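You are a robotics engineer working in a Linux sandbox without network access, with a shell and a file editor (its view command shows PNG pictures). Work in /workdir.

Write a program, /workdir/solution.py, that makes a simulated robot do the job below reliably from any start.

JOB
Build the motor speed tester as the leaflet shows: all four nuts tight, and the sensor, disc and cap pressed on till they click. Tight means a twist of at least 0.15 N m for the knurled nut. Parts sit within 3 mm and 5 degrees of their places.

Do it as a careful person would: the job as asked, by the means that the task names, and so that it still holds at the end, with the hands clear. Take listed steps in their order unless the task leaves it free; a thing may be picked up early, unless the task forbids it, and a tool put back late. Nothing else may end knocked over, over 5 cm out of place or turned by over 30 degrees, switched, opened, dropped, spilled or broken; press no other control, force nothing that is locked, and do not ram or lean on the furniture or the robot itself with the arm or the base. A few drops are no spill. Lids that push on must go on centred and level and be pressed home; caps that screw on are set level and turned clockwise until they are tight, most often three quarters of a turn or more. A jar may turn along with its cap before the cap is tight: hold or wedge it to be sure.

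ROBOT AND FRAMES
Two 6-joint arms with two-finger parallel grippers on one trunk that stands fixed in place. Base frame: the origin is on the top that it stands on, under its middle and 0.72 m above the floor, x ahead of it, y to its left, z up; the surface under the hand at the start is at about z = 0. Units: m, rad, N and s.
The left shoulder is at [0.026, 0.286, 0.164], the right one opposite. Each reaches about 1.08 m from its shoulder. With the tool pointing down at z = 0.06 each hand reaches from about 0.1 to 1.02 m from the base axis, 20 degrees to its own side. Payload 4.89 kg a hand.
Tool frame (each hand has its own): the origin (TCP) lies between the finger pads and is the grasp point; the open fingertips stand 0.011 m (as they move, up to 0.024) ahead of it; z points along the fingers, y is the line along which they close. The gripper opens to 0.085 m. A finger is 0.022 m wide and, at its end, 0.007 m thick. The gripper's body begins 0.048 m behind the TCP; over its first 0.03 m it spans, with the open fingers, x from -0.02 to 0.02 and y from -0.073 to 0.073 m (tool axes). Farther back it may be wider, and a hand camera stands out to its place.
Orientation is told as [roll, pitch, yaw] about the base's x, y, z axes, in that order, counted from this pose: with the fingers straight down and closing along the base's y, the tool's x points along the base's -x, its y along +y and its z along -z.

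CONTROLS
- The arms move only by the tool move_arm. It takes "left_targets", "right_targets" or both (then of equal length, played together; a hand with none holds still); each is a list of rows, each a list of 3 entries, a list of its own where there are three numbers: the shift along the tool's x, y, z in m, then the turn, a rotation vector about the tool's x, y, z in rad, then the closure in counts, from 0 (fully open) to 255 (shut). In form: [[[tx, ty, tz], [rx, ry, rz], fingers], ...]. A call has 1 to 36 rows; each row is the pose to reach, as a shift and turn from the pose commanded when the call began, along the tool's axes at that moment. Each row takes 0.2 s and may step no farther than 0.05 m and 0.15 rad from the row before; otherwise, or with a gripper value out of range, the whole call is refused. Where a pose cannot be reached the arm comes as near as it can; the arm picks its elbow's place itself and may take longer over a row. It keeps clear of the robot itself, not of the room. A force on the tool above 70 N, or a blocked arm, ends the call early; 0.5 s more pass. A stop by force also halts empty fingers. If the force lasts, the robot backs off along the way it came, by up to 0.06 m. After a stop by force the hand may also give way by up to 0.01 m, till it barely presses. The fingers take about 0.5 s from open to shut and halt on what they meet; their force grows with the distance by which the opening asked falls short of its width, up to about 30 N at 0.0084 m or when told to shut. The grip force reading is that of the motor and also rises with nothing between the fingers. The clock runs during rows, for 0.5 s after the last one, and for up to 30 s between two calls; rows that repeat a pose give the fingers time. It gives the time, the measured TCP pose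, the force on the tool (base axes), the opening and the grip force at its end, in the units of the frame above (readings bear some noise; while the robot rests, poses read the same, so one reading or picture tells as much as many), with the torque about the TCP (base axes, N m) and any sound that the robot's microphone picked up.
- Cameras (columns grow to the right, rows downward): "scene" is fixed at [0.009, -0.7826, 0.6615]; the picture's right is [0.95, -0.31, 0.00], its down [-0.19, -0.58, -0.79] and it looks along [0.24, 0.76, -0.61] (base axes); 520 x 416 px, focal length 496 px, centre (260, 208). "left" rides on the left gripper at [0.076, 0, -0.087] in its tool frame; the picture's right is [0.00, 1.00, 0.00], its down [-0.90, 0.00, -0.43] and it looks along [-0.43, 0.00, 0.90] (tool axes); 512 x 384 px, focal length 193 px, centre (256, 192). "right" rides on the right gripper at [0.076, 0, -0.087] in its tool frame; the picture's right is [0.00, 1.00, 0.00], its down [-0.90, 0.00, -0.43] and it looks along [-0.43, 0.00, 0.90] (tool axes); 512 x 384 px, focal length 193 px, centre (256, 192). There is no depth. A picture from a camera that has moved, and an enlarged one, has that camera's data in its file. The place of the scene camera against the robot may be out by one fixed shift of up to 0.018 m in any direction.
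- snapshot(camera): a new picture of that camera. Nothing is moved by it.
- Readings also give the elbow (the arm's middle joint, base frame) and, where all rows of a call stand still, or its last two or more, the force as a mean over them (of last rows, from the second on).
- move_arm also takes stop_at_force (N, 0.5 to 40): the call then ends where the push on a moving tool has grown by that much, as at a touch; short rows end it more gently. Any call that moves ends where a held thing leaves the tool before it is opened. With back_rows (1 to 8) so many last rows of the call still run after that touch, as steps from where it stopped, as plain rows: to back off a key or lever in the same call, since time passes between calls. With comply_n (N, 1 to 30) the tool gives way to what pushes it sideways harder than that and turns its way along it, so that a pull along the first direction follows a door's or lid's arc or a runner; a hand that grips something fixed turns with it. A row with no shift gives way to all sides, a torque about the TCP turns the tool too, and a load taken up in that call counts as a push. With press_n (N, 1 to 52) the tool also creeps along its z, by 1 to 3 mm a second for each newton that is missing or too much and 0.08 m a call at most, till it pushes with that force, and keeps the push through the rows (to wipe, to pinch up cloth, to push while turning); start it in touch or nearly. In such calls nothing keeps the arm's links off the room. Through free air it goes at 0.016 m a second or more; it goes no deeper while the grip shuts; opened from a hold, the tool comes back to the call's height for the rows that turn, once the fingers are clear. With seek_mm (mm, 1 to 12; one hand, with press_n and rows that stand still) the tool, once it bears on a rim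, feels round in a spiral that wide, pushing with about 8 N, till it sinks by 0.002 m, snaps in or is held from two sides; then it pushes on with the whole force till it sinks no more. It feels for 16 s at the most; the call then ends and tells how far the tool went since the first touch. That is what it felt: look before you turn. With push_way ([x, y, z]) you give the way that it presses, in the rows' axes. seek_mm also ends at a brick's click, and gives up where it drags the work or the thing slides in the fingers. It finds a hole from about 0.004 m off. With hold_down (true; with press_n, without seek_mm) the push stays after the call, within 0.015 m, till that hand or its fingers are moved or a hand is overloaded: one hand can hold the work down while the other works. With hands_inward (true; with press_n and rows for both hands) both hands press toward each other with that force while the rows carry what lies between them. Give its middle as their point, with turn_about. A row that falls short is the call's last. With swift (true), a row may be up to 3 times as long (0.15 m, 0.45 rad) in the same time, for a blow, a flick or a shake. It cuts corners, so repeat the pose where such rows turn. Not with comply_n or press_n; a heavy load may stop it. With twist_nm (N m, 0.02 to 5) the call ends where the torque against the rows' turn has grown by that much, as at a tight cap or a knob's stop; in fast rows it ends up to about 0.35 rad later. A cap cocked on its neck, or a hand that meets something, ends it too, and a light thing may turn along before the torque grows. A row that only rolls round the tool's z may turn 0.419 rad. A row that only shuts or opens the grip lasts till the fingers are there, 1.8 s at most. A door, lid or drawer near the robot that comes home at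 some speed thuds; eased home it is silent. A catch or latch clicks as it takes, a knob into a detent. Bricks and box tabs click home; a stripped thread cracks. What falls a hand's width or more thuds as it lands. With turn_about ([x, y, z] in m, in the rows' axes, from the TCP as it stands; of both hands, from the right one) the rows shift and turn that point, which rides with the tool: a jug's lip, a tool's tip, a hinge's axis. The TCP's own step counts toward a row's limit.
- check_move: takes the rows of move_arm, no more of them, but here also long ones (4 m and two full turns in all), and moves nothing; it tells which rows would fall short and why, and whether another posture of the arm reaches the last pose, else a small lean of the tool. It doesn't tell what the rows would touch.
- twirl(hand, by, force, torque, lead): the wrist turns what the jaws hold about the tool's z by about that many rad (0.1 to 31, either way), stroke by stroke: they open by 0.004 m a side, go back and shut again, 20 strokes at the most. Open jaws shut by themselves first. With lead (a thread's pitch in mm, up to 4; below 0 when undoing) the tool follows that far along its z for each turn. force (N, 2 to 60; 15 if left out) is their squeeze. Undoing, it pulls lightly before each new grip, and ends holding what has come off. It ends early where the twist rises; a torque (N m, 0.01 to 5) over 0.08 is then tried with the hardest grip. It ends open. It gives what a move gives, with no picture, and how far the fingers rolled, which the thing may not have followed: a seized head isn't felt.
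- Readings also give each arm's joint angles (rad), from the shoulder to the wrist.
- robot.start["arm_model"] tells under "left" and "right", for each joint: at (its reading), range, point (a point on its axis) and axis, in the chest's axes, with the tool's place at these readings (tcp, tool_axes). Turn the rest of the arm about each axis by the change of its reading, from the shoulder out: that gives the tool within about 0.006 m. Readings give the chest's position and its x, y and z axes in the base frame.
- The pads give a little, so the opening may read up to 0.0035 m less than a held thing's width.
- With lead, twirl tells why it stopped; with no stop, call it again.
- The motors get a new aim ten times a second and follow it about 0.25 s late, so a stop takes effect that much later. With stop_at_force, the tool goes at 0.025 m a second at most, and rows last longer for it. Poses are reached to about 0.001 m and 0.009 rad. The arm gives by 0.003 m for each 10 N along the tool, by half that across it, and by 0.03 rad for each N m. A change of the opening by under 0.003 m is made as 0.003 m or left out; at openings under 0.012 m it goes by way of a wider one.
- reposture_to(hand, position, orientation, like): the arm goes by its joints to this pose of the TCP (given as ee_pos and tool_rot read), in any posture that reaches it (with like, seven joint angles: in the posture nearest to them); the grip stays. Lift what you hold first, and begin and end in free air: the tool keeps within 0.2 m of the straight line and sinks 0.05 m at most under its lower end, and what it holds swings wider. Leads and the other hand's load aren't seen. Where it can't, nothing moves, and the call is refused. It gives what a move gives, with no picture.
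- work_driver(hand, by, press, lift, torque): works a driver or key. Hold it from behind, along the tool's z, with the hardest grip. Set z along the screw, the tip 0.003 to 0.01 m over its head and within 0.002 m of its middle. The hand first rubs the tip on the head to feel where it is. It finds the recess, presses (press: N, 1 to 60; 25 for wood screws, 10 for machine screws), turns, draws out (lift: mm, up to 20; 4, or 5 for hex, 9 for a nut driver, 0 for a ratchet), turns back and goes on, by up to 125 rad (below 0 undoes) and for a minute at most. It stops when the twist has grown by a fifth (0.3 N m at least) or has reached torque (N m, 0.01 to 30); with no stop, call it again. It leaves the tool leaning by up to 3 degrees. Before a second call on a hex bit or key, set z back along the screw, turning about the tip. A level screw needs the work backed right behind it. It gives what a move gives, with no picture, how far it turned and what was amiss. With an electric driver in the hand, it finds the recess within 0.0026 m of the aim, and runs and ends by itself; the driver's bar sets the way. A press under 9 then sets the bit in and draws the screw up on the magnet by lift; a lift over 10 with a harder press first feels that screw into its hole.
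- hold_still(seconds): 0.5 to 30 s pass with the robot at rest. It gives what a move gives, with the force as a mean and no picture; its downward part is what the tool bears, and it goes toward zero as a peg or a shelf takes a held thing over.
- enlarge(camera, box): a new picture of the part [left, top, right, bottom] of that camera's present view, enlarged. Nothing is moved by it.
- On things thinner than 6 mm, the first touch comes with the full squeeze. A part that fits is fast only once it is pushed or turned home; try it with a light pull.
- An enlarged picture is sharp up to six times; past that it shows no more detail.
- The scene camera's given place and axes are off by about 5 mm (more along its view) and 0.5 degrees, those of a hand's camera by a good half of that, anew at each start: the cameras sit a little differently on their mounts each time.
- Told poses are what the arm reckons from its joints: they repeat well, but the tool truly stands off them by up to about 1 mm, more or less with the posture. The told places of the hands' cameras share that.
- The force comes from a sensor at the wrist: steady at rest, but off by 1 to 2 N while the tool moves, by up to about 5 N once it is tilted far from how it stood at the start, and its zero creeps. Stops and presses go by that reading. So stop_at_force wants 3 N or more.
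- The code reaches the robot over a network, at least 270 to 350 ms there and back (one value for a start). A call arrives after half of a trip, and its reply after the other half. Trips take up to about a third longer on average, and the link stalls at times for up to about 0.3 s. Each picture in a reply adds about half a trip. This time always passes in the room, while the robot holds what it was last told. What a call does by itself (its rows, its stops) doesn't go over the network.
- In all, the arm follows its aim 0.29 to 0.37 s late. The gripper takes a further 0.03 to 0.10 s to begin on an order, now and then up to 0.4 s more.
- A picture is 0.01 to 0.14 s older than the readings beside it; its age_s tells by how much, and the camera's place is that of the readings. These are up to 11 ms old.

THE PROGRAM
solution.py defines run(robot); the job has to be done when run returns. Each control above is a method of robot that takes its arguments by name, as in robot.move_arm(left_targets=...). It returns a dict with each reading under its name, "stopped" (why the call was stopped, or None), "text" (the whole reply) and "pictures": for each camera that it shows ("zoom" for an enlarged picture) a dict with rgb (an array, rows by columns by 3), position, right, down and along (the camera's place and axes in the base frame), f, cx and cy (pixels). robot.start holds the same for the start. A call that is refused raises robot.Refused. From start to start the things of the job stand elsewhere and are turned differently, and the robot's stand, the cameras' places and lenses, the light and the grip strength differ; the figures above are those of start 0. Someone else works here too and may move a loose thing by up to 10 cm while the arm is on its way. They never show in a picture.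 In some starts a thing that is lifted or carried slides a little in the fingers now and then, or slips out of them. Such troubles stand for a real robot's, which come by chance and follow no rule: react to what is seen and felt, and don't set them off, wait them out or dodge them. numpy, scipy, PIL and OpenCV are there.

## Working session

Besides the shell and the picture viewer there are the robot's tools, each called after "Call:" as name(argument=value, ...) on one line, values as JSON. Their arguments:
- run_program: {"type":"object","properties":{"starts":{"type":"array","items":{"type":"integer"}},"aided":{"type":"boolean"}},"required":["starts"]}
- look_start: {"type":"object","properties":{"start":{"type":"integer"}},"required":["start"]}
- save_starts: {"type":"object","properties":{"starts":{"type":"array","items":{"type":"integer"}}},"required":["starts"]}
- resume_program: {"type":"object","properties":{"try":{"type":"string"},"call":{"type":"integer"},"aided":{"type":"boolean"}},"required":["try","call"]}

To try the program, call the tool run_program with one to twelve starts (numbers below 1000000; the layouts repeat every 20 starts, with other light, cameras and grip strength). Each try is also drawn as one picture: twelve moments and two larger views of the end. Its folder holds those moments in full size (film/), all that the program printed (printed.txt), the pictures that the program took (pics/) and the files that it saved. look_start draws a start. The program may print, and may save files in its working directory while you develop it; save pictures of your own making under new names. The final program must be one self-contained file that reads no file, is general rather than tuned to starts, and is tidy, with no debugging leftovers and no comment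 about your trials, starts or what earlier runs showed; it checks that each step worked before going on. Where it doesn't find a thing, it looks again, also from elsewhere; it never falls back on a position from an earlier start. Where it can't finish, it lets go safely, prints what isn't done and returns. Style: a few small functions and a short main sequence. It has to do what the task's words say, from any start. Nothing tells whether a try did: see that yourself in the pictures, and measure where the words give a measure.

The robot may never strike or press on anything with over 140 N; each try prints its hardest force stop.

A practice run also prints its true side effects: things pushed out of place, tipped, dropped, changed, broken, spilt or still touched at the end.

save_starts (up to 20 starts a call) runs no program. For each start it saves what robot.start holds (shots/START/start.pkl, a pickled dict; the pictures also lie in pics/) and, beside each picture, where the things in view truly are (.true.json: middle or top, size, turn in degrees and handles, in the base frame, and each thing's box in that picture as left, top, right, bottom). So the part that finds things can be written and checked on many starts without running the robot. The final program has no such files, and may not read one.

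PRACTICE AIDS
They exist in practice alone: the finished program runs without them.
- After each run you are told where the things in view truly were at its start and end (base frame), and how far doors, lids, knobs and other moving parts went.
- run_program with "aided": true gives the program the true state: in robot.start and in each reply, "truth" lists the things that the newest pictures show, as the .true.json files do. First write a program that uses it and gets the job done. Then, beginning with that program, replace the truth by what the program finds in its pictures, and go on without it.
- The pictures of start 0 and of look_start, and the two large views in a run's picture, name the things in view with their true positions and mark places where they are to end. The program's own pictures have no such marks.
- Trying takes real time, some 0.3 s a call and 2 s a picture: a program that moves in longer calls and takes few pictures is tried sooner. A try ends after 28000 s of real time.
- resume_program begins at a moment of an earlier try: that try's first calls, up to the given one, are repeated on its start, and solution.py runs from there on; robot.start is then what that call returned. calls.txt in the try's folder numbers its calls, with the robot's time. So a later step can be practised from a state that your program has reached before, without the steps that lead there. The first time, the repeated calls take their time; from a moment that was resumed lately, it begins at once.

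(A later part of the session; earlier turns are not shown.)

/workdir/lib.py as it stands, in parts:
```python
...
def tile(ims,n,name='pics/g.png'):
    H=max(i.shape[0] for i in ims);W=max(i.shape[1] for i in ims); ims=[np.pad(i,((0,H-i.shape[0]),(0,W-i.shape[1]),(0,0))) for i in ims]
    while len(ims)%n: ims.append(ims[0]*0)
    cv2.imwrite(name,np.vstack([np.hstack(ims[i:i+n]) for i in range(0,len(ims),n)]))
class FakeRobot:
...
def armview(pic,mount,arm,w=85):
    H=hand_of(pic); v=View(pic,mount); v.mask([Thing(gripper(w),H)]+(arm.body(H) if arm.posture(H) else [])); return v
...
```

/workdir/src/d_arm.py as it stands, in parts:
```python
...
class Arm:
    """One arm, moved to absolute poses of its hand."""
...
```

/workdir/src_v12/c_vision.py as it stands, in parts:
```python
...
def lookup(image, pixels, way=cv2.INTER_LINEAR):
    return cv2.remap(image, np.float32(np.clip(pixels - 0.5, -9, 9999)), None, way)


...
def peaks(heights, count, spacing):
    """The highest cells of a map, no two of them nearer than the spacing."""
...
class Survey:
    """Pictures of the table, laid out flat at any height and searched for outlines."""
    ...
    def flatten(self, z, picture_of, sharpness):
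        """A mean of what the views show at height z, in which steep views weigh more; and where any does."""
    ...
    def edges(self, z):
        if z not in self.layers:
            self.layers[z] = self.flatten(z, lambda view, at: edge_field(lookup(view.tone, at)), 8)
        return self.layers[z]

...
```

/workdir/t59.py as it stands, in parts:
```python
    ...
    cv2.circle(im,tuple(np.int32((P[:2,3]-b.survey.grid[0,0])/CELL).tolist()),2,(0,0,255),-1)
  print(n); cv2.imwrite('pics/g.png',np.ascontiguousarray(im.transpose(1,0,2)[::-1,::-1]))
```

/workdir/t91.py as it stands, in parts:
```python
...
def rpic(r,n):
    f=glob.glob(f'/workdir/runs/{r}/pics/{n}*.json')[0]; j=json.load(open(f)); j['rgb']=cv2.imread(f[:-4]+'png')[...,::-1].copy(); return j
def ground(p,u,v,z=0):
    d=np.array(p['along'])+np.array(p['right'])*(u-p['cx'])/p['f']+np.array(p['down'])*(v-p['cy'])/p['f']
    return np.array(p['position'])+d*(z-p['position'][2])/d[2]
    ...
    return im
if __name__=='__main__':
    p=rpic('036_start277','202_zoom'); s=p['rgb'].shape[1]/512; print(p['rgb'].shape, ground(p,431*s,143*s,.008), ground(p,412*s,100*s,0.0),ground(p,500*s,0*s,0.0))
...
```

```bash
cd /workdir && cat src/b_shapes.py
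```

```text
# ---------------------------------------------------------------- shapes (drawn in mm)

def ring(radius, x=0, y=0, sides=32):
    angles = np.linspace(0, 2 * PI, sides, endpoint=False)
    return [x, y] + radius / np.cos(PI / sides) * np.c_[np.cos(angles), np.sin(angles)]


def oblong(half_x, half_y, x=0, y=0):
    return [x, y] + np.array([(-1, -1), (1, -1), (1, 1), (-1, 1)]) * [half_x, half_y]


def wrapped(*outlines):
    points = np.vstack(outlines)
    return points[ConvexHull(points).vertices]


def rim(outline, z):
    return np.c_[outline, np.full(len(outline), z)]


def prism(outline, low, high):
    return np.r_[rim(outline, low), rim(outline, high)]


def frame(outline, low, high):
    """All the edges of a prism."""
    return [rim(outline, low), rim(outline, high)] + [prism([corner], low, high) for corner in outline]


def barrel(radius, low, high):
    """The rims of a cylinder, and its flanks as they show when it lies on its side."""
    return frame(ring(radius), low, high)[:2] + [prism([(0, y)], low, high) for y in (-radius, radius)]


def dotted(loops, spacing):
    """Points along the given closed outlines, and the outline's direction at each."""
    points, ways = [np.zeros((0, 3))], [np.zeros((0, 3))]
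    for a, b in [line for loop in loops for line in zip(loop, np.roll(loop, -1, 0))]:
        length = np.linalg.norm(b - a)
        count = max(1, round(length / spacing))
        points.append(np.linspace(a, b, 2 * count + 1)[1::2])
        ways.append(np.tile((b - a) / length, (count, 1)))
    return np.vstack(points) / 1000, np.vstack(ways)


class Shape:
    """Convex blocks that fill a thing, and the closed outlines that a picture shows of it.

    The outlines repeat after a turn by the period. The key is the detail that does not.
    The tint is a strong hue and the height at which it shows. Of a smooth thing only the silhouette counts.
    A long thing may rest on something with one end, and then rolls and leans by up to the angles given.
    """

    def __init__(self, name, blocks, outlines=(), spacing=3, period=0.0, key=(), tint=None,
                 smooth=False, leans=(0, 0)):
        self.name, self.period, self.tint, self.smooth = name, period, tint, smooth
        self.upright, self.lie, self.kinds = self, pose(), [self]
        hulls = [ConvexHull(block) for block in blocks]
        self.blocks = [hull.points[hull.vertices] / 1000 for hull in hulls]
        self.walls = [np.unique(hull.equations.round(5), axis=0) / [1, 1, 1, 1000] for hull in hulls]
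        facets = np.vstack([hull.points[hull.simplices] for hull in hulls])
        skin = np.vstack([dotted(facets, 5)[0], *self.blocks])
        self.skin = skin[np.unique((skin / 0.003).round(), axis=0, return_index=True)[1]]
        self.radius = np.hypot(*skin[:, :2].T).max()
        self.height = skin[:, 2].max()
        self.play = (0.006, 0.006, 0.012 * any(leans), *leans, min(period / 2, 0.006 / self.radius))
        self.edges, self.ways = dotted(outlines, spacing)
        self.key = dotted(key, 0.5)

    def distance(self, points):
        """How far points (in the shape's own axes) lie outside it, at the least."""
        return np.min([(points @ w[:, :3].T + w[:, 3]).max(-1) for w in self.walls], axis=0)


@dataclass(eq=False)
class Thing:
    shape: Shape
    pose: np.ndarray
    score: float = 0.0
    pivot: np.ndarray = field(default_factory=pose)

    def lowest(self):
        return moved(self.pose, self.shape.skin)[:, 2].min()

    def gap(self, other):
        rough = apart(self.pose, other.pose) - self.shape.radius - other.shape.radius
        if rough > 0.03 + 0.2 * (tilt_of(self.pose) + tilt_of(other.pose)):
            return 0.03
        T = inv(self.pose) @ other.pose
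        return min(0.03, self.shape.distance(moved(T, other.shape.skin)).min(),
                   other.shape.distance(moved(inv(T), self.shape.skin)).min())

    def hides(self, points, eye):
        """Which of the points this thing hides from the eye."""
        points, eye = moved(inv(self.pose), points), moved(inv(self.pose), eye)
        hidden = np.zeros(len(points), bool)
        for walls in self.shape.walls:
            start = points @ walls[:, :3].T + walls[:, 3] + 0.0003
            rise = (eye - points) @ walls[:, :3].T + 1e-12
            enter = np.where(rise < 0, -start / rise, 0).max(1)
            leave = np.where(rise > 0, -start / rise, 1).min(1)
            hidden |= (np.maximum(enter, 0) < leave) & (leave < 1)
        return hidden


class Fallen(Shape):
    """A part as it lies after a fall: spun about its axis, then tilted toward x, both in degrees.

    Its origin is on the table, under the point of its axis that is the given way up from its foot.
    Tipped back by a quarter turn at the most, it takes the shape given first.
    """

    def __init__(self, tipped, spin, tilt, way_up, outlines, key=(), period=2 * PI, leans=(0, 0)):
        part = tipped.upright
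        lie = pose(pitch=np.radians(tilt)) @ pose(z=-way_up / 1000, yaw=np.radians(spin))
        lie = raised(lie, -Thing(part, lie).lowest())
        blocks = [1000 * moved(lie, block) for block in part.blocks]
        outlines, key = ([1000 * moved(lie, loop / 1000) for loop in loops] for loops in (outlines, key))
        tint = part.tint and (part.tint[0], 0.02)
        spacing = 3 if any(leans) else 1.5
        super().__init__(part.name, blocks, outlines, spacing, period, key, tint, leans=leans)
        shown = ~Thing(self, pose()).hides(self.edges, np.array([0, 0, 0.3]))
        self.edges, self.ways = self.edges[shown], self.ways[shown]
        self.upright, self.lie, self.tipped = part, lie, tipped
        part.kinds.append(self)


def gap(these, those):
    return min([a.gap(b) for a in these for b in those], default=0.03)


def stripe(index):
    angles = (index + 0.75) * PI / 12 + np.array([-1, -1, 1, 1]) * 0.0675
    return np.c_[np.cos(angles), np.sin(angles)] * np.array([33, 44.25, 44.25, 33])[:, None]


STUDS = [(x, y) for x in (-80, 80) for y in (-25, 25)]
PEGS = [(x, y) for x in (-22, 22) for y in (-22, 22)]
PLATE_RIM = np.array([(94, 37), (66, 37), (66, 29), (-66, 29), (-66, 37), (-94, 37)])
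FLANGE = wrapped(ring(19.9), ring(5.3, 0, 23.5, 16), ring(5.3, 0, -23.5, 16))

BASE = Shape("base",
             [prism(oblong(100, 42), 0, 13)] + [prism(ring(3, *p, 8), 13, 119) for p in STUDS],
             [rim(oblong(99.9, 41.9), 13)] + [rim(ring(2, *p, 12), 120) for p in STUDS],
             spacing=5, period=PI)
POST = Shape("post", [prism(oblong(7.5, 7.5), 0, 90)],
             [rim(oblong(7.35, 7.35), 90), rim(ring(3.75, sides=16), 90)], spacing=1.5, period=PI / 2)
BOARD = Shape("peg board", [prism(oblong(40, 40), 0, 8), prism(oblong(25, 25), 8, 26)],
              [rim(oblong(40, 40), 8)], period=PI / 2)
PLATE = Shape("top plate",
              [prism(oblong(66, 29), 0, 8), prism(oblong(14, 37, 80), 0, 8),
               prism(oblong(14, 37, -80), 0, 8), prism(oblong(2, 26), 8, 15)],
              [rim(np.r_[PLATE_RIM, -PLATE_RIM], 8), rim(ring(19), 8)]
              + [rim(ring(3.55, *p, 12), 8) for p in STUDS],
              spacing=4, period=PI, key=[rim(oblong(4.3, 10.3, -39), 8)], leans=(0.03, 0.1))
NUT = Shape("nut", [prism(ring(8), 0, 3.5), prism(ring(11), 3.5, 14)],
            [rim(ring(10.25), 14), rim(ring(3.3, sides=16), 14)], tint=(47, 0.014))
MOTOR = Shape("motor",
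              [prism(ring(17), 0, 46), prism(ring(18), 46, 69), prism(FLANGE, 69, 74),
               prism(ring(7.75, sides=12), 74, 86), prism(ring(5, sides=12), 86, 117)],
              [rim(FLANGE, 74.2), rim(ring(2.4, 0, 23.5, 12), 74.2), rim(ring(2.4, 0, -23.5, 12), 74.2),
               rim(ring(7.85, sides=24), 86.2)], period=PI,
              key=[rim([(-3.8, 3), (3.8, 3)], 117.6)], tint=(42, 0.08))
SENSOR = Shape("sensor", [prism(oblong(11, 14), 7, 19), prism(oblong(4, 10), 0, 7)],
               [rim(oblong(11, 14), 19), rim(oblong(3, 3, 0, 5), 20), rim(oblong(3, 3, 0, -5), 20)],
               spacing=2, period=PI, tint=(145, 0.019))
DISC = Shape("disc", [prism(ring(46, sides=24), 0, 3.7), prism(ring(12.5, sides=16), 3.7, 18)],
             [rim(stripe(k), 3.7) for k in range(24)], spacing=6, period=PI / 12,
             key=[rim([(-3.8, 3.45), (3.8, 3.45)], 18), rim(np.minimum(ring(5.35), [9, 3.45]), 18)])
CAP = Shape("cap", [prism(ring(12.9), 0.5, 18.3)], [rim(ring(12.9), 18.3), rim(ring(12.9), 0.5)],
            tint=(0, 0.018), smooth=True)

POST_DOWN = Fallen(POST, 0, 90, 45, [np.array([(-7.5, y, 45 + z) for y, z in oblong(7.4, 45)])],
                   period=PI, leans=(0.06, 0.2))
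MOTOR_EDGES = (barrel(17, 0, 16) + barrel(17, 16, 46)[2:] + barrel(17.8, 46, 69)
               + barrel(20, 69, 74)[:2] + barrel(7.75, 74, 86) + barrel(5, 86, 116.5)[1:])
MOTOR_DOWN = Fallen(MOTOR, 0, 88, 80, MOTOR_EDGES, leans=(0, 0.15))
NUT_LEANING = Fallen(NUT, 0, 49, 8.5, barrel(10.5, 3.7, 14) + [rim(ring(3.3, sides=16), 14)])
NUT_DOWN = Fallen(NUT, 0, 90, 8.5, barrel(10.8, 3.7, 14) + barrel(7.9, 0, 3.2))
NUT_PROPPED = Fallen(NUT_DOWN, 0, 125, 8.5, barrel(10.6, 4.5, 12.5) + [rim(ring(r), 0) for r in (8, 3.3)])
NUT_OVER = Fallen(NUT_DOWN, 0, 180, 0, [rim(ring(10.8), 5), rim(ring(3.3, sides=16), 0)],
                  [rim(ring(9.2), 2.5)], period=0)
CAP_DOWN = Fallen(CAP, 0, 90, 9.5, barrel(12.9, 0.1, 18.9) + [rim(ring(13), 15.5)])
CAP_OVER = Fallen(CAP_DOWN, 0, 180, 0, [rim(ring(12.9), 0.5), rim(ring(5.2), 0.5)],
                  [rim(ring(4, 5), 0.5)], period=0)
SENSOR_EDGES = (frame(oblong(11, 14), 7, 19) + frame(oblong(4, 10), 1, 7)
                + [rim(oblong(3, 3, 0, y), 20) for y in (-5, 5)])
SENSOR_LEANING, SENSOR_DOWN, SENSOR_STEEP, SENSOR_ON_END = (
    Fallen(SENSOR, spin, tilt, 13, SENSOR_EDGES) for spin, tilt in ((0, 40), (0, 90), (90, 54), (90, 90)))
SENSOR_OVER = Fallen(SENSOR_DOWN, 0, 180, 13, SENSOR_EDGES, period=PI)
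OVERTURNED = {NUT: NUT_OVER, CAP: CAP_OVER}  # their outlines are much like those of the upright parts

PATCH = Shape("table", [prism(oblong(90, 90), 0, 1)], [rim(oblong(90, 90), 0)], spacing=90)
LEAFLET = Shape("leaflet",
                [np.r_[rim(oblong(97, 204, 97), 0), rim(oblong(21, 204, 173), 265)]],
                [np.array([(0, -210, 0), (0, 210, 0), (152, 210, 265), (152, -210, 265)])], spacing=10)
WALL = Shape("wall", [prism(oblong(100, 1000, 300), 0, 700)])  # seen from a leaflet's foot
TRUNK = Shape("trunk", [prism(ring(45), 0, 65), prism(oblong(97, 29, -24), 65, 90),
                        np.r_[prism(oblong(80, 55, -30), 90, 140), rim(oblong(80, 55, -130), 600)]])
COLUMN = Shape("arm's foot", [prism(ring(76, sides=16), 0, 25), prism(ring(62, sides=16), 25, 235)])
HOUSING = Shape("arm's shoulder",
                [np.r_[prism(ring(66, sides=12), 0, 165), prism(ring(35, sides=12), 0, 205)]])
UPPER_ARM = Shape("upper arm", [prism(ring(52, sides=8), z, z + 100) for z in range(0, 400, 100)])


def tip_length(opening):
    """How far the fingertips stand ahead of the TCP."""
    return 0.057 * np.sqrt(1 - (opening / 0.114 - 0.104) ** 2) - 0.0329


@cache
def gripper(opening):
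    """The hand's shape at an opening given in mm."""
    w, tip = opening / 2, -1000 * tip_length(opening / 1000)
    finger = [[(11, w, tip), (11, w + 7.5, tip), (11, w + 13, tip + 7), (11, w + 13, tip + 38),
               (11, w, tip + 38)],
              [(14, w + 8, tip + 20), (14, w + 14, tip + 20), (20, w + 34, tip + 45), (20, w, tip + 38),
               (20, 63 + w / 3, 65 + w * 0.7), (20, 30, 105), (20, 12, 60)]]
    blocks = [np.r_[np.multiply(part, [1, side, 1]), np.multiply(part, [-1, side, 1])]
              for part in finger for side in (-1, 1)]
    return Shape("hand", blocks + [
        prism(oblong(20, 30), 49, 103), prism(oblong(37, 30), 75, 103),
        prism(ring(46, sides=12), 103, 300),
        prism(oblong(13, 18, 43), 85, 125), prism(oblong(31, 14, -68), 84, 120)])
```

```bash
cd /workdir && cat src/c_vision.py
```

```text
# ---------------------------------------------------------------- pictures

SEEN, SURE, PLAIN = 0.45, 0.65, 0.85  # shares of an outline that a picture has to show
MOUNT_SPREAD = np.array([0.003, 0.003, 0.006, 0.005, 0.005, 0.005])


class View:
    """A picture and its camera. The mount is the camera's error, shared by all its pictures."""

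    def __init__(self, picture, mount, cover=()):
        self.told = np.eye(4)
        self.told[:3] = np.transpose([picture[k] for k in ("right", "down", "along", "position")])
        self.mount, self.focal, self.middle = mount, picture["f"], (picture["cx"], picture["cy"])
        self.cover = cover
        self.colour = cv2.GaussianBlur(np.float32(picture["rgb"]), (0, 0), 0.8)
        tone = np.log(self.colour + 20)
        self.tone = 2 * tone - tone.mean(2, keepdims=True)
        self.field = edge_field(self.tone)
        self.clear = np.pad(np.ones(np.subtract(tone.shape[:2], 6), np.float32), 3)

    def silhouette(self, things):
        covered = np.zeros(self.clear.shape, np.uint8)
        for points in [moved(thing.pose, block) for thing in things for block in thing.shape.blocks]:
            if self.depth(points).min() > 0.005:
                cv2.fillConvexPoly(covered, cv2.convexHull(np.int32(self.pixels(points))), 1)
        return covered

    def mask(self, things):
        """Leave the part of the picture that these things cover out of account."""
        self.clear *= 1 - self.silhouette(things)

    @property
    def camera(self):
        return self.told @ nudge(self.mount)

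    def depth(self, points):
        return moved(inv(self.camera), points)[..., 2]

    def pixels(self, points):
        seen = moved(inv(self.camera), points)
        return seen[..., :2] / np.maximum(seen[..., 2:], 1e-3) * self.focal + self.middle

    def normals(self, points, ways):
        """Where edges lie in the picture, and the directions across them."""
        at = self.pixels(points)
        along = self.pixels(points + 1e-4 * ways) - at
        return at, along[..., ::-1] * [1, -1] / (np.linalg.norm(along, axis=-1, keepdims=True) + 1e-9)

    def visible(self, thing, others=()):
        points, eye = moved(thing.pose, thing.shape.edges), self.camera[:3, 3]
        seen = lookup(self.clear, self.pixels(points)[None])[0] > 0.99
        for other in (*self.cover, *others):
            seen &= ~other.hides(points, eye)
        return seen & ~thing.hides(points + thing.shape.smooth * (points - eye), eye)

    def shows_colour(self, thing):
        """Whether the thing has its tint here."""
        hue, z = thing.shape.tint
        spots = self.pixels(moved(thing.pose, [rim(ring(radius), z) for radius in (0.005, 0.007, 0.009)]))
        return tinted(lookup(self.colour, spots), hue).mean(1).max() > 0.45

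    def stands_out(self, thing):
        """Whether the thing's tint fills its silhouette, and ends there."""
        inside, tint = self.silhouette([thing]), tinted(self.colour, thing.shape.tint[0])
        border = cv2.dilate(inside, np.ones((31, 31))) - inside
        return cv2.mean(tint, inside)[0] - cv2.mean(tint, border)[0] > 0.45

    def mottled(self, thing):
        """Whether the picture is uneven along the thing's key."""
        tones = lookup(self.tone, self.pixels(moved(thing.pose, thing.shape.key[0]))[None]).mean(2)
        return abs(tones - np.roll(tones, 3)).mean() > 0.075


def lookup(image, pixels, way=cv2.INTER_LINEAR):
    return cv2.remap(image, np.float32(np.clip(pixels - 0.5, -9, 9999)), None, way)


def edge_field(tone):
    """Each pixel's edge as a vector at twice its normal's angle, of length 0 to 1."""
    gx, gy = cv2.Sobel(tone, -1, 1, 0) / 8, cv2.Sobel(tone, -1, 0, 1) / 8
    field = np.dstack([(gx * gx - gy * gy).sum(2), 2 * (gx * gy).sum(2)])
    return field / (np.linalg.norm(field, axis=2, keepdims=True) + 0.0025)


def doubled(normals):
    x, y = normals[..., 0], normals[..., 1]
    return np.stack([x * x - y * y, 2 * x * y], -1)


def tinted(colour, hue):
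    """How well colours match a strong hue (in degrees), from 0 to 1. Glare may be any hue."""
    hsv = cv2.cvtColor(np.float32(colour) / 255, cv2.COLOR_RGB2HSV)
    match = (np.clip(2 - abs(wrap(hsv[..., 0] - hue, 360)) / 16, 0, 1)
             * np.clip(hsv[..., 1] * 6 - 1.5, 0, 1))
    return np.maximum(match, 0.4 * (colour[..., 1] > 0.9 * np.percentile(colour[..., 1], 99.9)))


# ---------------------------------------------------------------- finding things on the table

CELL = 0.002


def peaks(heights, count, spacing):
    """The highest cells of a map, no two of them nearer than the spacing."""
    left = heights.copy()
    for _ in range(count):
        row, column = np.unravel_index(left.argmax(), left.shape)
        cv2.circle(left, (column, row), int(spacing / CELL), -1, -1)
        yield row, column


class Survey:
    """Pictures of the table, laid out flat at any height and searched for outlines."""

    def __init__(self, views, y, x=0.33, reach=(0.37, 0.6)):
        self.views, self.layers = views, {}
        self.grid = np.dstack(np.meshgrid(*[np.arange(-half, half, CELL) for half in reach])) + [x, y]

    def flatten(self, z, picture_of, sharpness):
        """A mean of what the views show at height z, in which steep views weigh more; and where any does."""
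        points = np.dstack([self.grid, np.full(self.grid.shape[:2], z)])
        layer, total = 0, 0
        for view in self.views:
            at = view.pixels(points)
            steep = (view.camera[2, 3] - z) / np.linalg.norm(points - view.camera[:3, 3], axis=2)
            weight = np.float32(cv2.erode(lookup(view.clear, at), np.ones((5, 5))) * steep ** sharpness)
            layer, total = layer + np.atleast_3d(picture_of(view, at)) * weight[..., None], total + weight
        return layer / (total[..., None] + 1e-6), total > 0.01

    def edges(self, z):
        if z not in self.layers:
            self.layers[z] = self.flatten(z, lambda view, at: edge_field(lookup(view.tone, at)), 8)
        return self.layers[z]

    def tint(self, hue, z):
        def blots(view, at):
            return cv2.dilate(cv2.blur(tinted(lookup(view.colour, at), hue), (3, 3)), np.ones((9, 9)))

        return self.flatten(z, blots, 2)[0][..., 0]

    def match(self, shape, z, yaw):
        """How well the shape's outline fits at each place, turned so and standing at height z."""
        points = moved(pose(z=z, yaw=yaw), shape.edges)
        across = doubled(moved(pose(yaw=yaw + PI / 2), shape.ways))
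        margin = int(shape.radius / CELL) + 2
        rows, columns = self.grid.shape[:2]
        total = np.zeros((rows, columns), np.float32)
        levels = (points[:, 2] / CELL).round() * CELL
        for level in np.unique(levels):
            field = np.pad(self.edges(level)[0].transpose(2, 0, 1), [(0, 0)] + [(margin, margin)] * 2)
            chosen = levels == level
            cells = np.int32((points[chosen, :2] / CELL).round()) + margin
            for (i, j), weights in zip(cells, across[chosen] / len(points)):
                for plane, weight in zip(field, weights):
                    total = cv2.scaleAdd(plane[j:j + rows, i:i + columns], weight, total)
        return total

    def candidates(self, shape, count, heights=None):
        """The likeliest places of a shape, best first."""
        if count < 1:
            return []
        heights = heights or ((0.0, 0.012) if shape is PLATE else (0.0,))
        turns = max(1, int(shape.period * shape.radius / 0.004))
        trials = list(product(heights, np.arange(turns) * shape.period / turns))
        best, index = np.full(self.grid.shape[:2], -1, np.float32), 0
        for k, trial in enumerate(trials):
            score = self.match(shape, *trial)
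            best, index = np.maximum(best, score), np.where(score > best, k, index)
        if shape.tint:
            best *= np.minimum(1, 0.25 + self.tint(*shape.tint))
        best *= np.clip(2 - abs(self.grid[..., 1] - self.grid[..., 1].mean()) / 0.32, 0.7, 1)
        return [Thing(shape, pose(*self.grid[at], *trials[index[at]]), best[at])
                for at in peaks(best, count, max(0.012, 0.6 * shape.radius))]

    def guesses(self, shape, heights):
        """The likeliest poses of a part that may stand or lie in any way."""
        return [guess for kind, z in product(shape.kinds, heights)
                for guess in self.candidates(kind, 2, [z]) if guess.score > 0.25]

    def marks(self):
        """How much shows at or next to each place of the table, from 0 to 1; 1 where it is out of sight."""
        edges, seen = self.edges(0.0)
        return cv2.dilate(np.where(seen, np.linalg.norm(edges, axis=2), 1), np.ones((3, 3)))

    def changes(self, marks):
        """The places where something shows that is not among these earlier marks."""
        fresh = cv2.GaussianBlur(np.linalg.norm(self.edges(0.0)[0], axis=2) * (1 - marks), (0, 0), 4)
        fresh *= np.all(abs(self.grid - self.grid.mean((0, 1))) < (0.27, 0.43), axis=2)
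        return [pose(*self.grid[at]) for at in peaks(fresh, 8, 0.06) if fresh[at] > 0.25]

    def room(self, points):
        """How far each of these points lies from anything on the table that is more than a line."""
        edges, seen = self.edges(0.0)
        taken = np.uint8(np.linalg.norm(cv2.blur(edges, (2, 2)), axis=2) > 0.4)
        for operation, size in (cv2.MORPH_CLOSE, 9), (cv2.MORPH_OPEN, 7):
            taken = cv2.morphologyEx(taken, operation, np.ones((size, size)))
        room = CELL * cv2.distanceTransform(np.uint8(seen & (taken == 0)), cv2.DIST_L2, 3)
        return lookup(room, (points[..., :2] - self.grid[0, 0]) / CELL + 0.5)


# ---------------------------------------------------------------- measuring things

def rate(poses, points, ways, view, blur):
    """For each pose, the sum of the edges met by an outline, and how many of its points show."""
    field = cv2.GaussianBlur(view.field, (0, 0), blur)
    turns = poses[:, :3, :3].transpose(0, 2, 1)
    at, across = view.normals(points @ turns + poses[:, None, :3, 3], ways @ turns)
    clear = lookup(view.clear, at)
    return ((lookup(field, at) * doubled(across)).sum(2) * clear).sum(1), clear.sum(1)


def search(thing, views, spread, others=()):
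    """Move a thing to the best of many poses round it; spread bounds each of the six ways."""
    dice = np.random.default_rng(0)
    best = thing.pose
    for scale in 1.0, 0.4, 0.15:
        steps = dice.uniform(-scale, scale, (1500, 6)) * spread
        poses = np.tile(np.eye(4), (len(steps), 1, 1))
        poses[:, :3, :3], poses[:, :3, 3] = Rotation.from_rotvec(steps[:, 3:]).as_matrix(), steps[:, :3]
        poses, total = best @ thing.pivot @ poses @ inv(thing.pivot), 0
        for view in views:
            seen = view.visible(thing, others)
            if seen.any():
                blur = 0.7 + 0.1 * scale * max(spread[:3]) * view.focal / view.depth(best[:3, 3])
                total = total + rate(poses, thing.shape.edges[seen], thing.shape.ways[seen], view, blur)[0]
        best = poses[np.argmax(total)]
    thing.pose = best


def nearest_edges(view, points, ways, reach):
    """The picture's edge next to each point: its place, its normal and whether there is one."""
    at, across = view.normals(points, ways)
    offsets = np.arange(-reach - 1.25, reach + 1.3, 0.25)
    colours = lookup(view.colour, at[:, None] + offsets[:, None] * across[:, None], cv2.INTER_CUBIC)
    change = colours[:, 8:] - colours[:, :-8]
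    slope = np.linalg.norm(2 * change - change.mean(2, keepdims=True), axis=2)
    slope /= colours.mean((1, 2))[:, None] + 20
    before, here, after, offsets = slope[:, :-2], slope[:, 1:-1], slope[:, 2:], offsets[5:-5]
    merit = ((here >= before) & (here > after)) * here * np.exp(-(offsets / reach) ** 2)
    pick = np.arange(len(at)), merit.argmax(1)
    shift = offsets[pick[1]] + 0.125 * (after - before)[pick] / (2 * here - before - after + 1e-9)[pick]
    return at + np.clip(shift, -reach, reach)[:, None] * across, across, merit[pick] > 0.05


def solve(misfit, values, prior, sigma):
    """One round of least squares that heeds the prior and pays little heed to stray edges."""
    free = np.flatnonzero(sigma)
    misses, ways = misfit(values), np.eye(len(values))[free]
    slopes = np.transpose([(misfit(values + 1e-5 * way) - misses) / 1e-5 for way in ways])
    stiffness, step = np.take(sigma, free) ** -2.0, np.zeros(len(free))
    for _ in range(12):
        weighed = slopes.T / (0.1 + (misses + slopes @ step) ** 2)
        step = -np.linalg.solve(weighed @ slopes + np.diag(stiffness),
                                weighed @ misses + stiffness * (values - prior)[free])
    return values + step @ ways


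def snap(thing, views, spread, others):
    """Fit a thing to the edges in the pictures, and score it by the share of its outline found."""
    start, step = thing.pose @ thing.pivot, np.zeros(6)

    def misfit(step):
        thing.pose = start @ nudge(step) @ inv(thing.pivot)
        return np.concatenate([((view.pixels(moved(thing.pose, points)) - at) * across).sum(1) / reach
                               for view, points, at, across, reach in pairs] + [[]])

    for leeway in np.geomspace(0.0015, 0.0003, 7):
        pairs, shown = [], 0
        for view in views:
            seen = view.visible(thing, others)
            if seen.any():
                points, ways = thing.shape.edges[seen], thing.shape.ways[seen] @ thing.pose[:3, :3].T
                reach = 1 + leeway * view.focal / view.depth(moved(thing.pose, points.mean(0)))
                at, across, found = nearest_edges(view, moved(thing.pose, points), ways, reach)
                pairs.append((view, points[found], at[found], across[found], reach))
                shown += seen.sum()
        step = solve(misfit, step, 0, spread)
        misses = misfit(step)
    thing.score = (abs(misses) < 0.5).sum() / max(shown, 0.25 * len(thing.shape.edges))


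def measure(thing, views, spread=None, others=()):
    """A copy of the thing, where the pictures show it."""
    thing, spread = replace(thing), thing.shape.play if spread is None else spread
    search(thing, views, spread, others)
    snap(thing, views, spread, others)
    return thing


def likeliest(guesses, views, others):
    """Those guesses that the pictures bear out, at whatever height, the best first."""
    fits = []
    for guess in guesses:
        rise = 0.006 * (len(views) > 1 or guess.pose[2, 3] > 0)
        fit = measure(guess, views, np.maximum(guess.shape.play, [0, 0, rise, 0, 0, 0]), others)
        coloured = not fit.shape.tint or any(view.shows_colour(fit) for view in views)
        if fit.score > SEEN and fit.pose[2, 3] > -0.005 and coloured:
            fits.append(fit)
    return sorted(fits, key=lambda fit: -fit.score)


def variants(part):
    """A small part in all the ways in which it might stand or lie at its place."""
    return [Thing(kind, part.pose @ pose(yaw=turn)) for kind in part.shape.upright.kinds
            for turn in np.arange(0, kind.period + 0.01, 0.5)]


def calibrate(thing, views):
    """Fit the camera's mount, and the thing's place, so that all pictures of the thing agree."""
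    mount, start, edges = views[0].mount, thing.pose, thing.shape.edges
    copies = [measure(thing, [view], (0.01, 0.01, 0.012, 0.01, 0.01, 0.06)) for view in views]
    best = max(copy.score for copy in copies)
    wanted = [(view, view.pixels(moved(copy.pose, edges)))
              for view, copy in zip(views, copies) if copy.score > 0.6 * best]

    def misfit(values):
        mount[:], thing.pose = values[:6], start @ nudge(values[6:])
        return np.concatenate([(view.pixels(moved(thing.pose, edges)) - at).ravel() / view.focal * 100
                               for view, at in wanted])

    values = np.r_[mount, np.zeros(6)]
    for _ in range(4):
        values = solve(misfit, values, 0, np.r_[MOUNT_SPREAD, 0.02, 0.02, 0, 0, 0, 0.2])
    misfit(values)


def key_merits(thing, view):
    """The turns of a thing that its outline leaves open, and how well its key fits in each."""
    turns = np.arange(0, 2 * PI - 0.01, thing.shape.period)
    poses = np.array([thing.pose @ pose(yaw=turn) for turn in turns])
    merits, _ = rate(poses, *thing.shape.key, view, 0.0002 * view.focal / view.depth(poses[0, :3, 3]))
    return poses, merits / len(thing.shape.key[0])


def find_mat(view):
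    """The y of the middle of the blue mat."""
    x, y = np.meshgrid(np.arange(0.05, 0.7, 0.01), np.arange(-1.2, 1.2, 0.01), indexing="ij")
    points = np.dstack([x, y, 0 * x])
    red, green, blue = lookup(view.colour, view.pixels(points)).transpose(2, 0, 1)
    blueness = (blue - np.maximum(red, 0.7 * green)) / (blue + red + 10)
    mat = (blueness > 0.72 * np.percentile(blueness, 97)) & (blue < 200)
    cover = np.convolve(mat.sum(0), np.ones(54), "same")
    return y[0, cover >= 0.97 * cover.max()].mean()


def find_leaflets(views, middle):
    """The leaflets that stand behind and beside the mat."""
    places = np.array(list(product(np.arange(0.35, 0.65, 0.005), middle + np.arange(-0.8, 0.8, 0.01))))
    poses = np.tile(np.eye(4), (len(places), 1, 1))
    poses[:, :2, 3] = places
    met, shown = np.sum([rate(poses, LEAFLET.edges[::3], LEAFLET.ways[::3], view, 1.5)
                         for view in views], axis=0)
    merit, found = met / (shown + 10), []
    while merit.max() > 0:
        best = merit.argmax()
        merit[abs(places[:, 1] - places[best, 1]) < 0.45] = 0
        found.append(measure(Thing(LEAFLET, poses[best]), views, (0.02, 0.03, 0, 0, 0, 0.07)))
    return found
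```

```bash
cd /workdir && cat > t100.py <<'E'
from t91 import *
def sheet(r,ns,name,cols=6,w=256):
    ims=[]
    for n in ns:
        p=rpic(r,f'{n}_'); im=cv2.resize(p['rgb'][...,::-1],(w,w*3//4),interpolation=cv2.INTER_AREA)
        g=ground(p,p['rgb'].shape[1]/2,p['rgb'].shape[0]/2,0.01)
        cv2.putText(im,f'{n} {g[0]:.3f},{g[1]:.3f}',(2,12),0,.42,(0,255,255),1,cv2.LINE_AA); ims.append(im)
    tile(ims,cols,name)
if __name__=='__main__':
    r='040_start290'
    ns=sorted(int(os.path.basename(f).split('_')[0]) for f in glob.glob(f'runs/{r}/pics/*.png'))
    sheet(r,[n for n in ns if 427<=n<=527][:42],'pics/g.png')
E
sed -i 's/^from t91 import \*/import os\nfrom t91 import */' t100.py; python3 t100.py
```

```text
(no output)
```

View /workdir/pics/g.png

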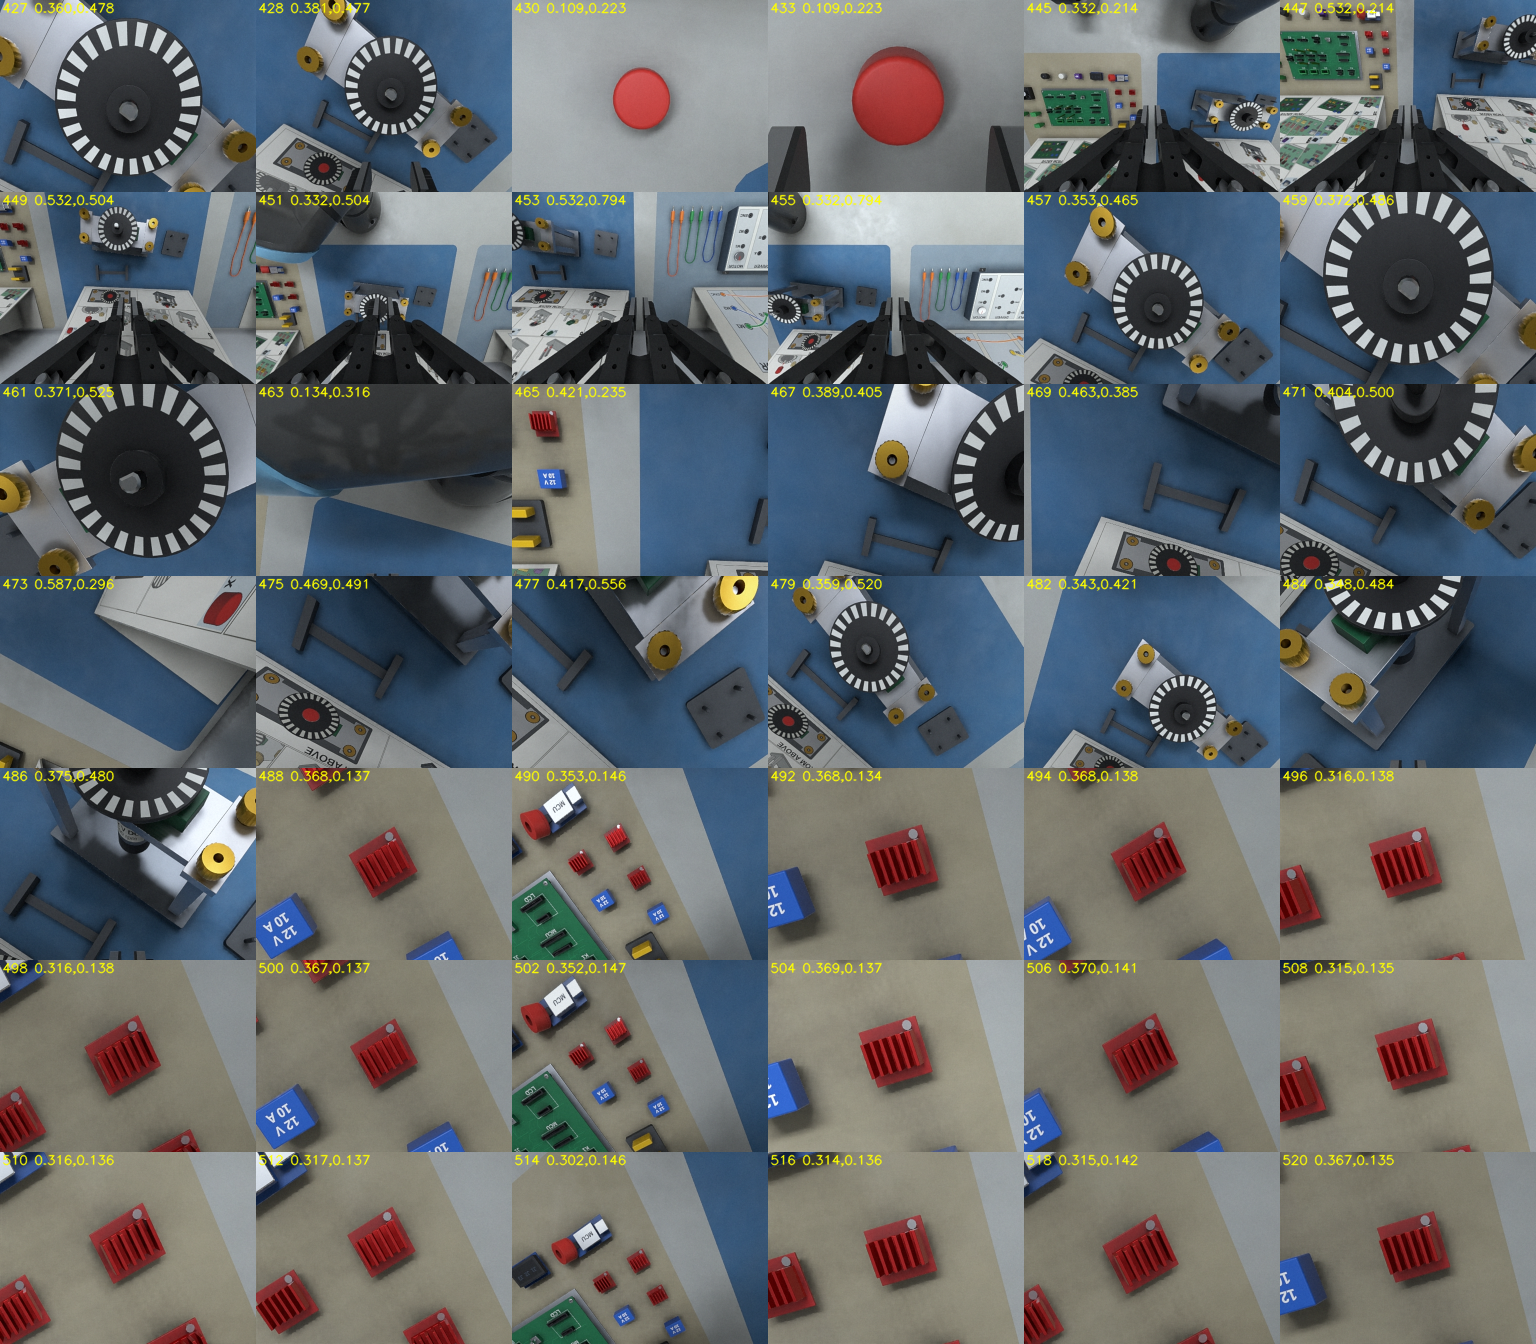

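```bash
cd /workdir && python3 - <<'E'
from t100 import *
sheet('040_start290',[518,520,523,526,632,634,636,639,817,819,821,824,884,886,888,891,946,948,950,953],'pics/g.png',4,360)
E
```

```text
(no output)
```

View /workdir/pics/g.png

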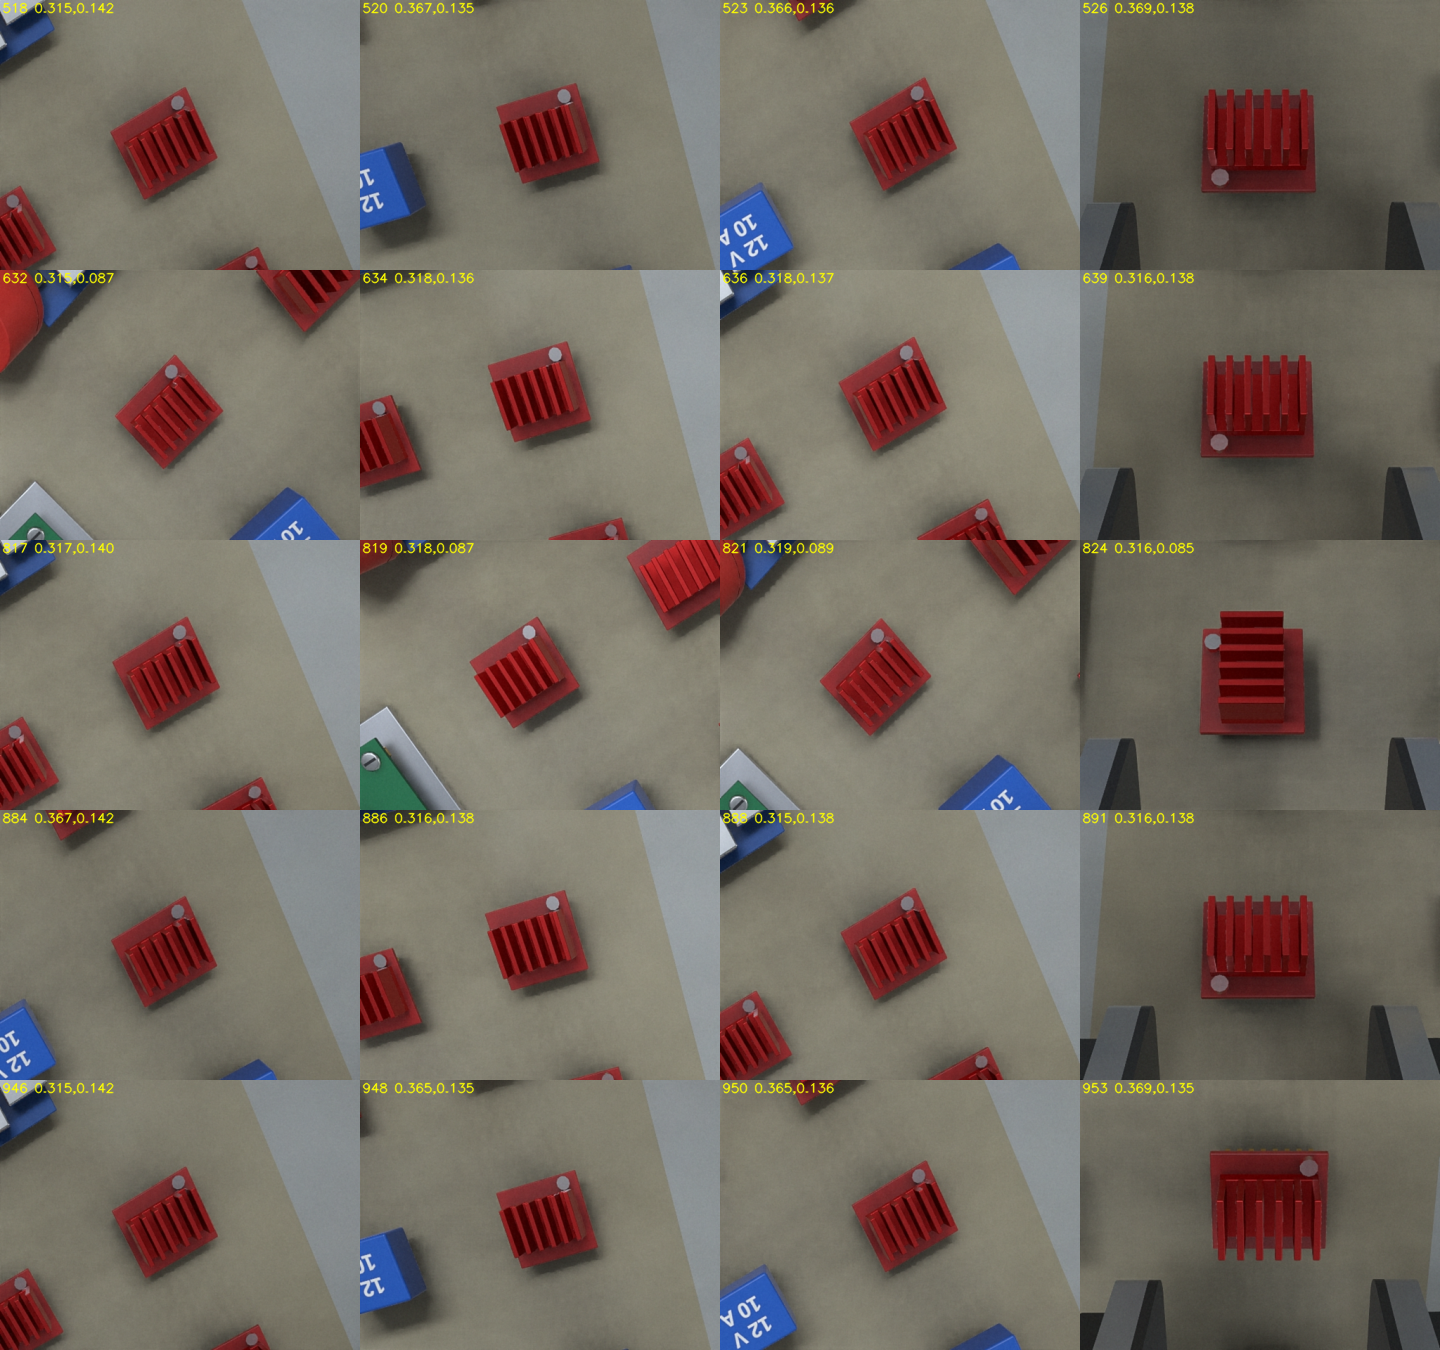

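```bash
cd /workdir && ls runs/040_start290/pics | grep left.png | tr '\n' ' '; cat > t101.py <<'E'
from t100 import *
r='040_start290'; arm=Arm(FakeRobot(290),'left')
ns=sorted(int(os.path.basename(f).split('_')[0]) for f in glob.glob(f'runs/{r}/pics/*left.png'))[1:]
groups=[[ns[0]]]
for n in ns[1:]:
    if n-groups[-1][-1]<=3: groups[-1].append(n)
    else: groups.append([n])
print(groups)
marks=1.0; ims=[]
for g in groups[:5]:
    views=[armview(rpic(r,f'{n:03d}_left'),None,arm,85 if n<100 else 10) for n in g]
    s=Survey(views,0.504)
    fresh = cv2.GaussianBlur(np.linalg.norm(s.edges(0.0)[0], axis=2) * (1 - marks), (0, 0), 4)
    print(g,[(s.grid[at].round(3).tolist(),round(float(fresh[at]),2)) for at in peaks(fresh,14,0.06)])
    marks=np.minimum(marks,s.marks())
    col=s.flatten(0.01,lambda v,at:lookup(v.colour,at),8)[0]
    ims+= [np.uint8(col[...,::-1]).copy(), np.uint8(np.dstack([fresh*400]*3).clip(0,255))]
tile(ims[-6:],6)
E
python3 t101.py
```

```text
000_left.png 005_left.png 008_left.png 010_left.png 047_left.png 050_left.png 052_left.png 055_left.png 057_left.png 060_left.png 078_left.png 080_left.png 083_left.png 085_left.png 088_left.png 090_left.png 445_left.png 447_left.png 449_left.png 451_left.png 453_left.png 455_left.png 530_left.png 532_left.png 534_left.png 536_left.png 538_left.png 540_left.png 644_left.png 646_left.png 648_left.png 650_left.png 652_left.png 654_left.png 746_left.png 748_left.png 750_left.png 752_left.png 754_left.png 756_left.png 760_left.png 762_left.png 764_left.png 766_left.png 768_left.png 770_left.png 831_left.png 833_left.png 835_left.png 837_left.png 839_left.png 841_left.png 895_left.png 898_left.png 900_left.png 902_left.png 904_left.png 906_left.png [[5, 8, 10], [47, 50, 52, 55, 57, 60], [78, 80, 83, 85, 88, 90], [445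, 447, 449, 451, 453, 455], [530, 532, 534, 536, 538, 540], [644, 646, 648, 650, 652, 654], [746, 748, 750, 752, 754, 756], [760, 762, 764, 766, 768, 770], [831, 833, 835, 837, 839, 841], [895, 898, 900, 902, 904, 906]]Traceback (most recent call last):
  File "/workdir/t101.py", line 11, in <module>
    views=[armview(rpic(r,f'{n:03d}_left'),None,arm,85 if n<100 else 10) for n in g]
           ~~~~~~~^^^^^^^^^^^^^^^^^^^^^^^^^^^^^^^^^^^^^^^^^^^^^^^^^^^^^^
  File "/workdir/lib.py", line 27, in armview
    H=hand_of(pic); v=View(pic,mount); v.mask([Thing(gripper(w),H)]+(arm.body(H) if arm.posture(H) else [])); return v
                                       ~~~~~~^^^^^^^^^^^^^^^^^^^^^^^^^^^^^^^^^^^^^^^^^^^^^^^^^^^^^^^^^^^^^^^
  File "/workdir/src/c_vision.py", line 32, in mask
    self.clear *= 1 - self.silhouette(things)
                      ~~~~~~~~~~~~~~~^^^^^^^^
  File "/workdir/src/c_vision.py", line 26, in silhouette
    if self.depth(points).min() > 0.005:
       ~~~~~~~~~~^^^^^^^^
  File "/workdir/src/c_vision.py", line 39, in depth
    return moved(inv(self.camera), points)[..., 2]
                     ^^^^^^^^^^^
  File "/workdir/src/c_vision.py", line 36, in camera
    return self.told @ nudge(self.mount)
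                       ~~~~~^^^^^^^^^^^^
  File "/workdir/src/a_geom.py", line 42, in nudge
    T[:3, :3] = cv2.Rodrigues(np.array(step[3:6], float))[0]
                                       ~~~~^^^^^
TypeError: 'NoneType' object is not subscriptable
```

View /workdir/pics/g.png

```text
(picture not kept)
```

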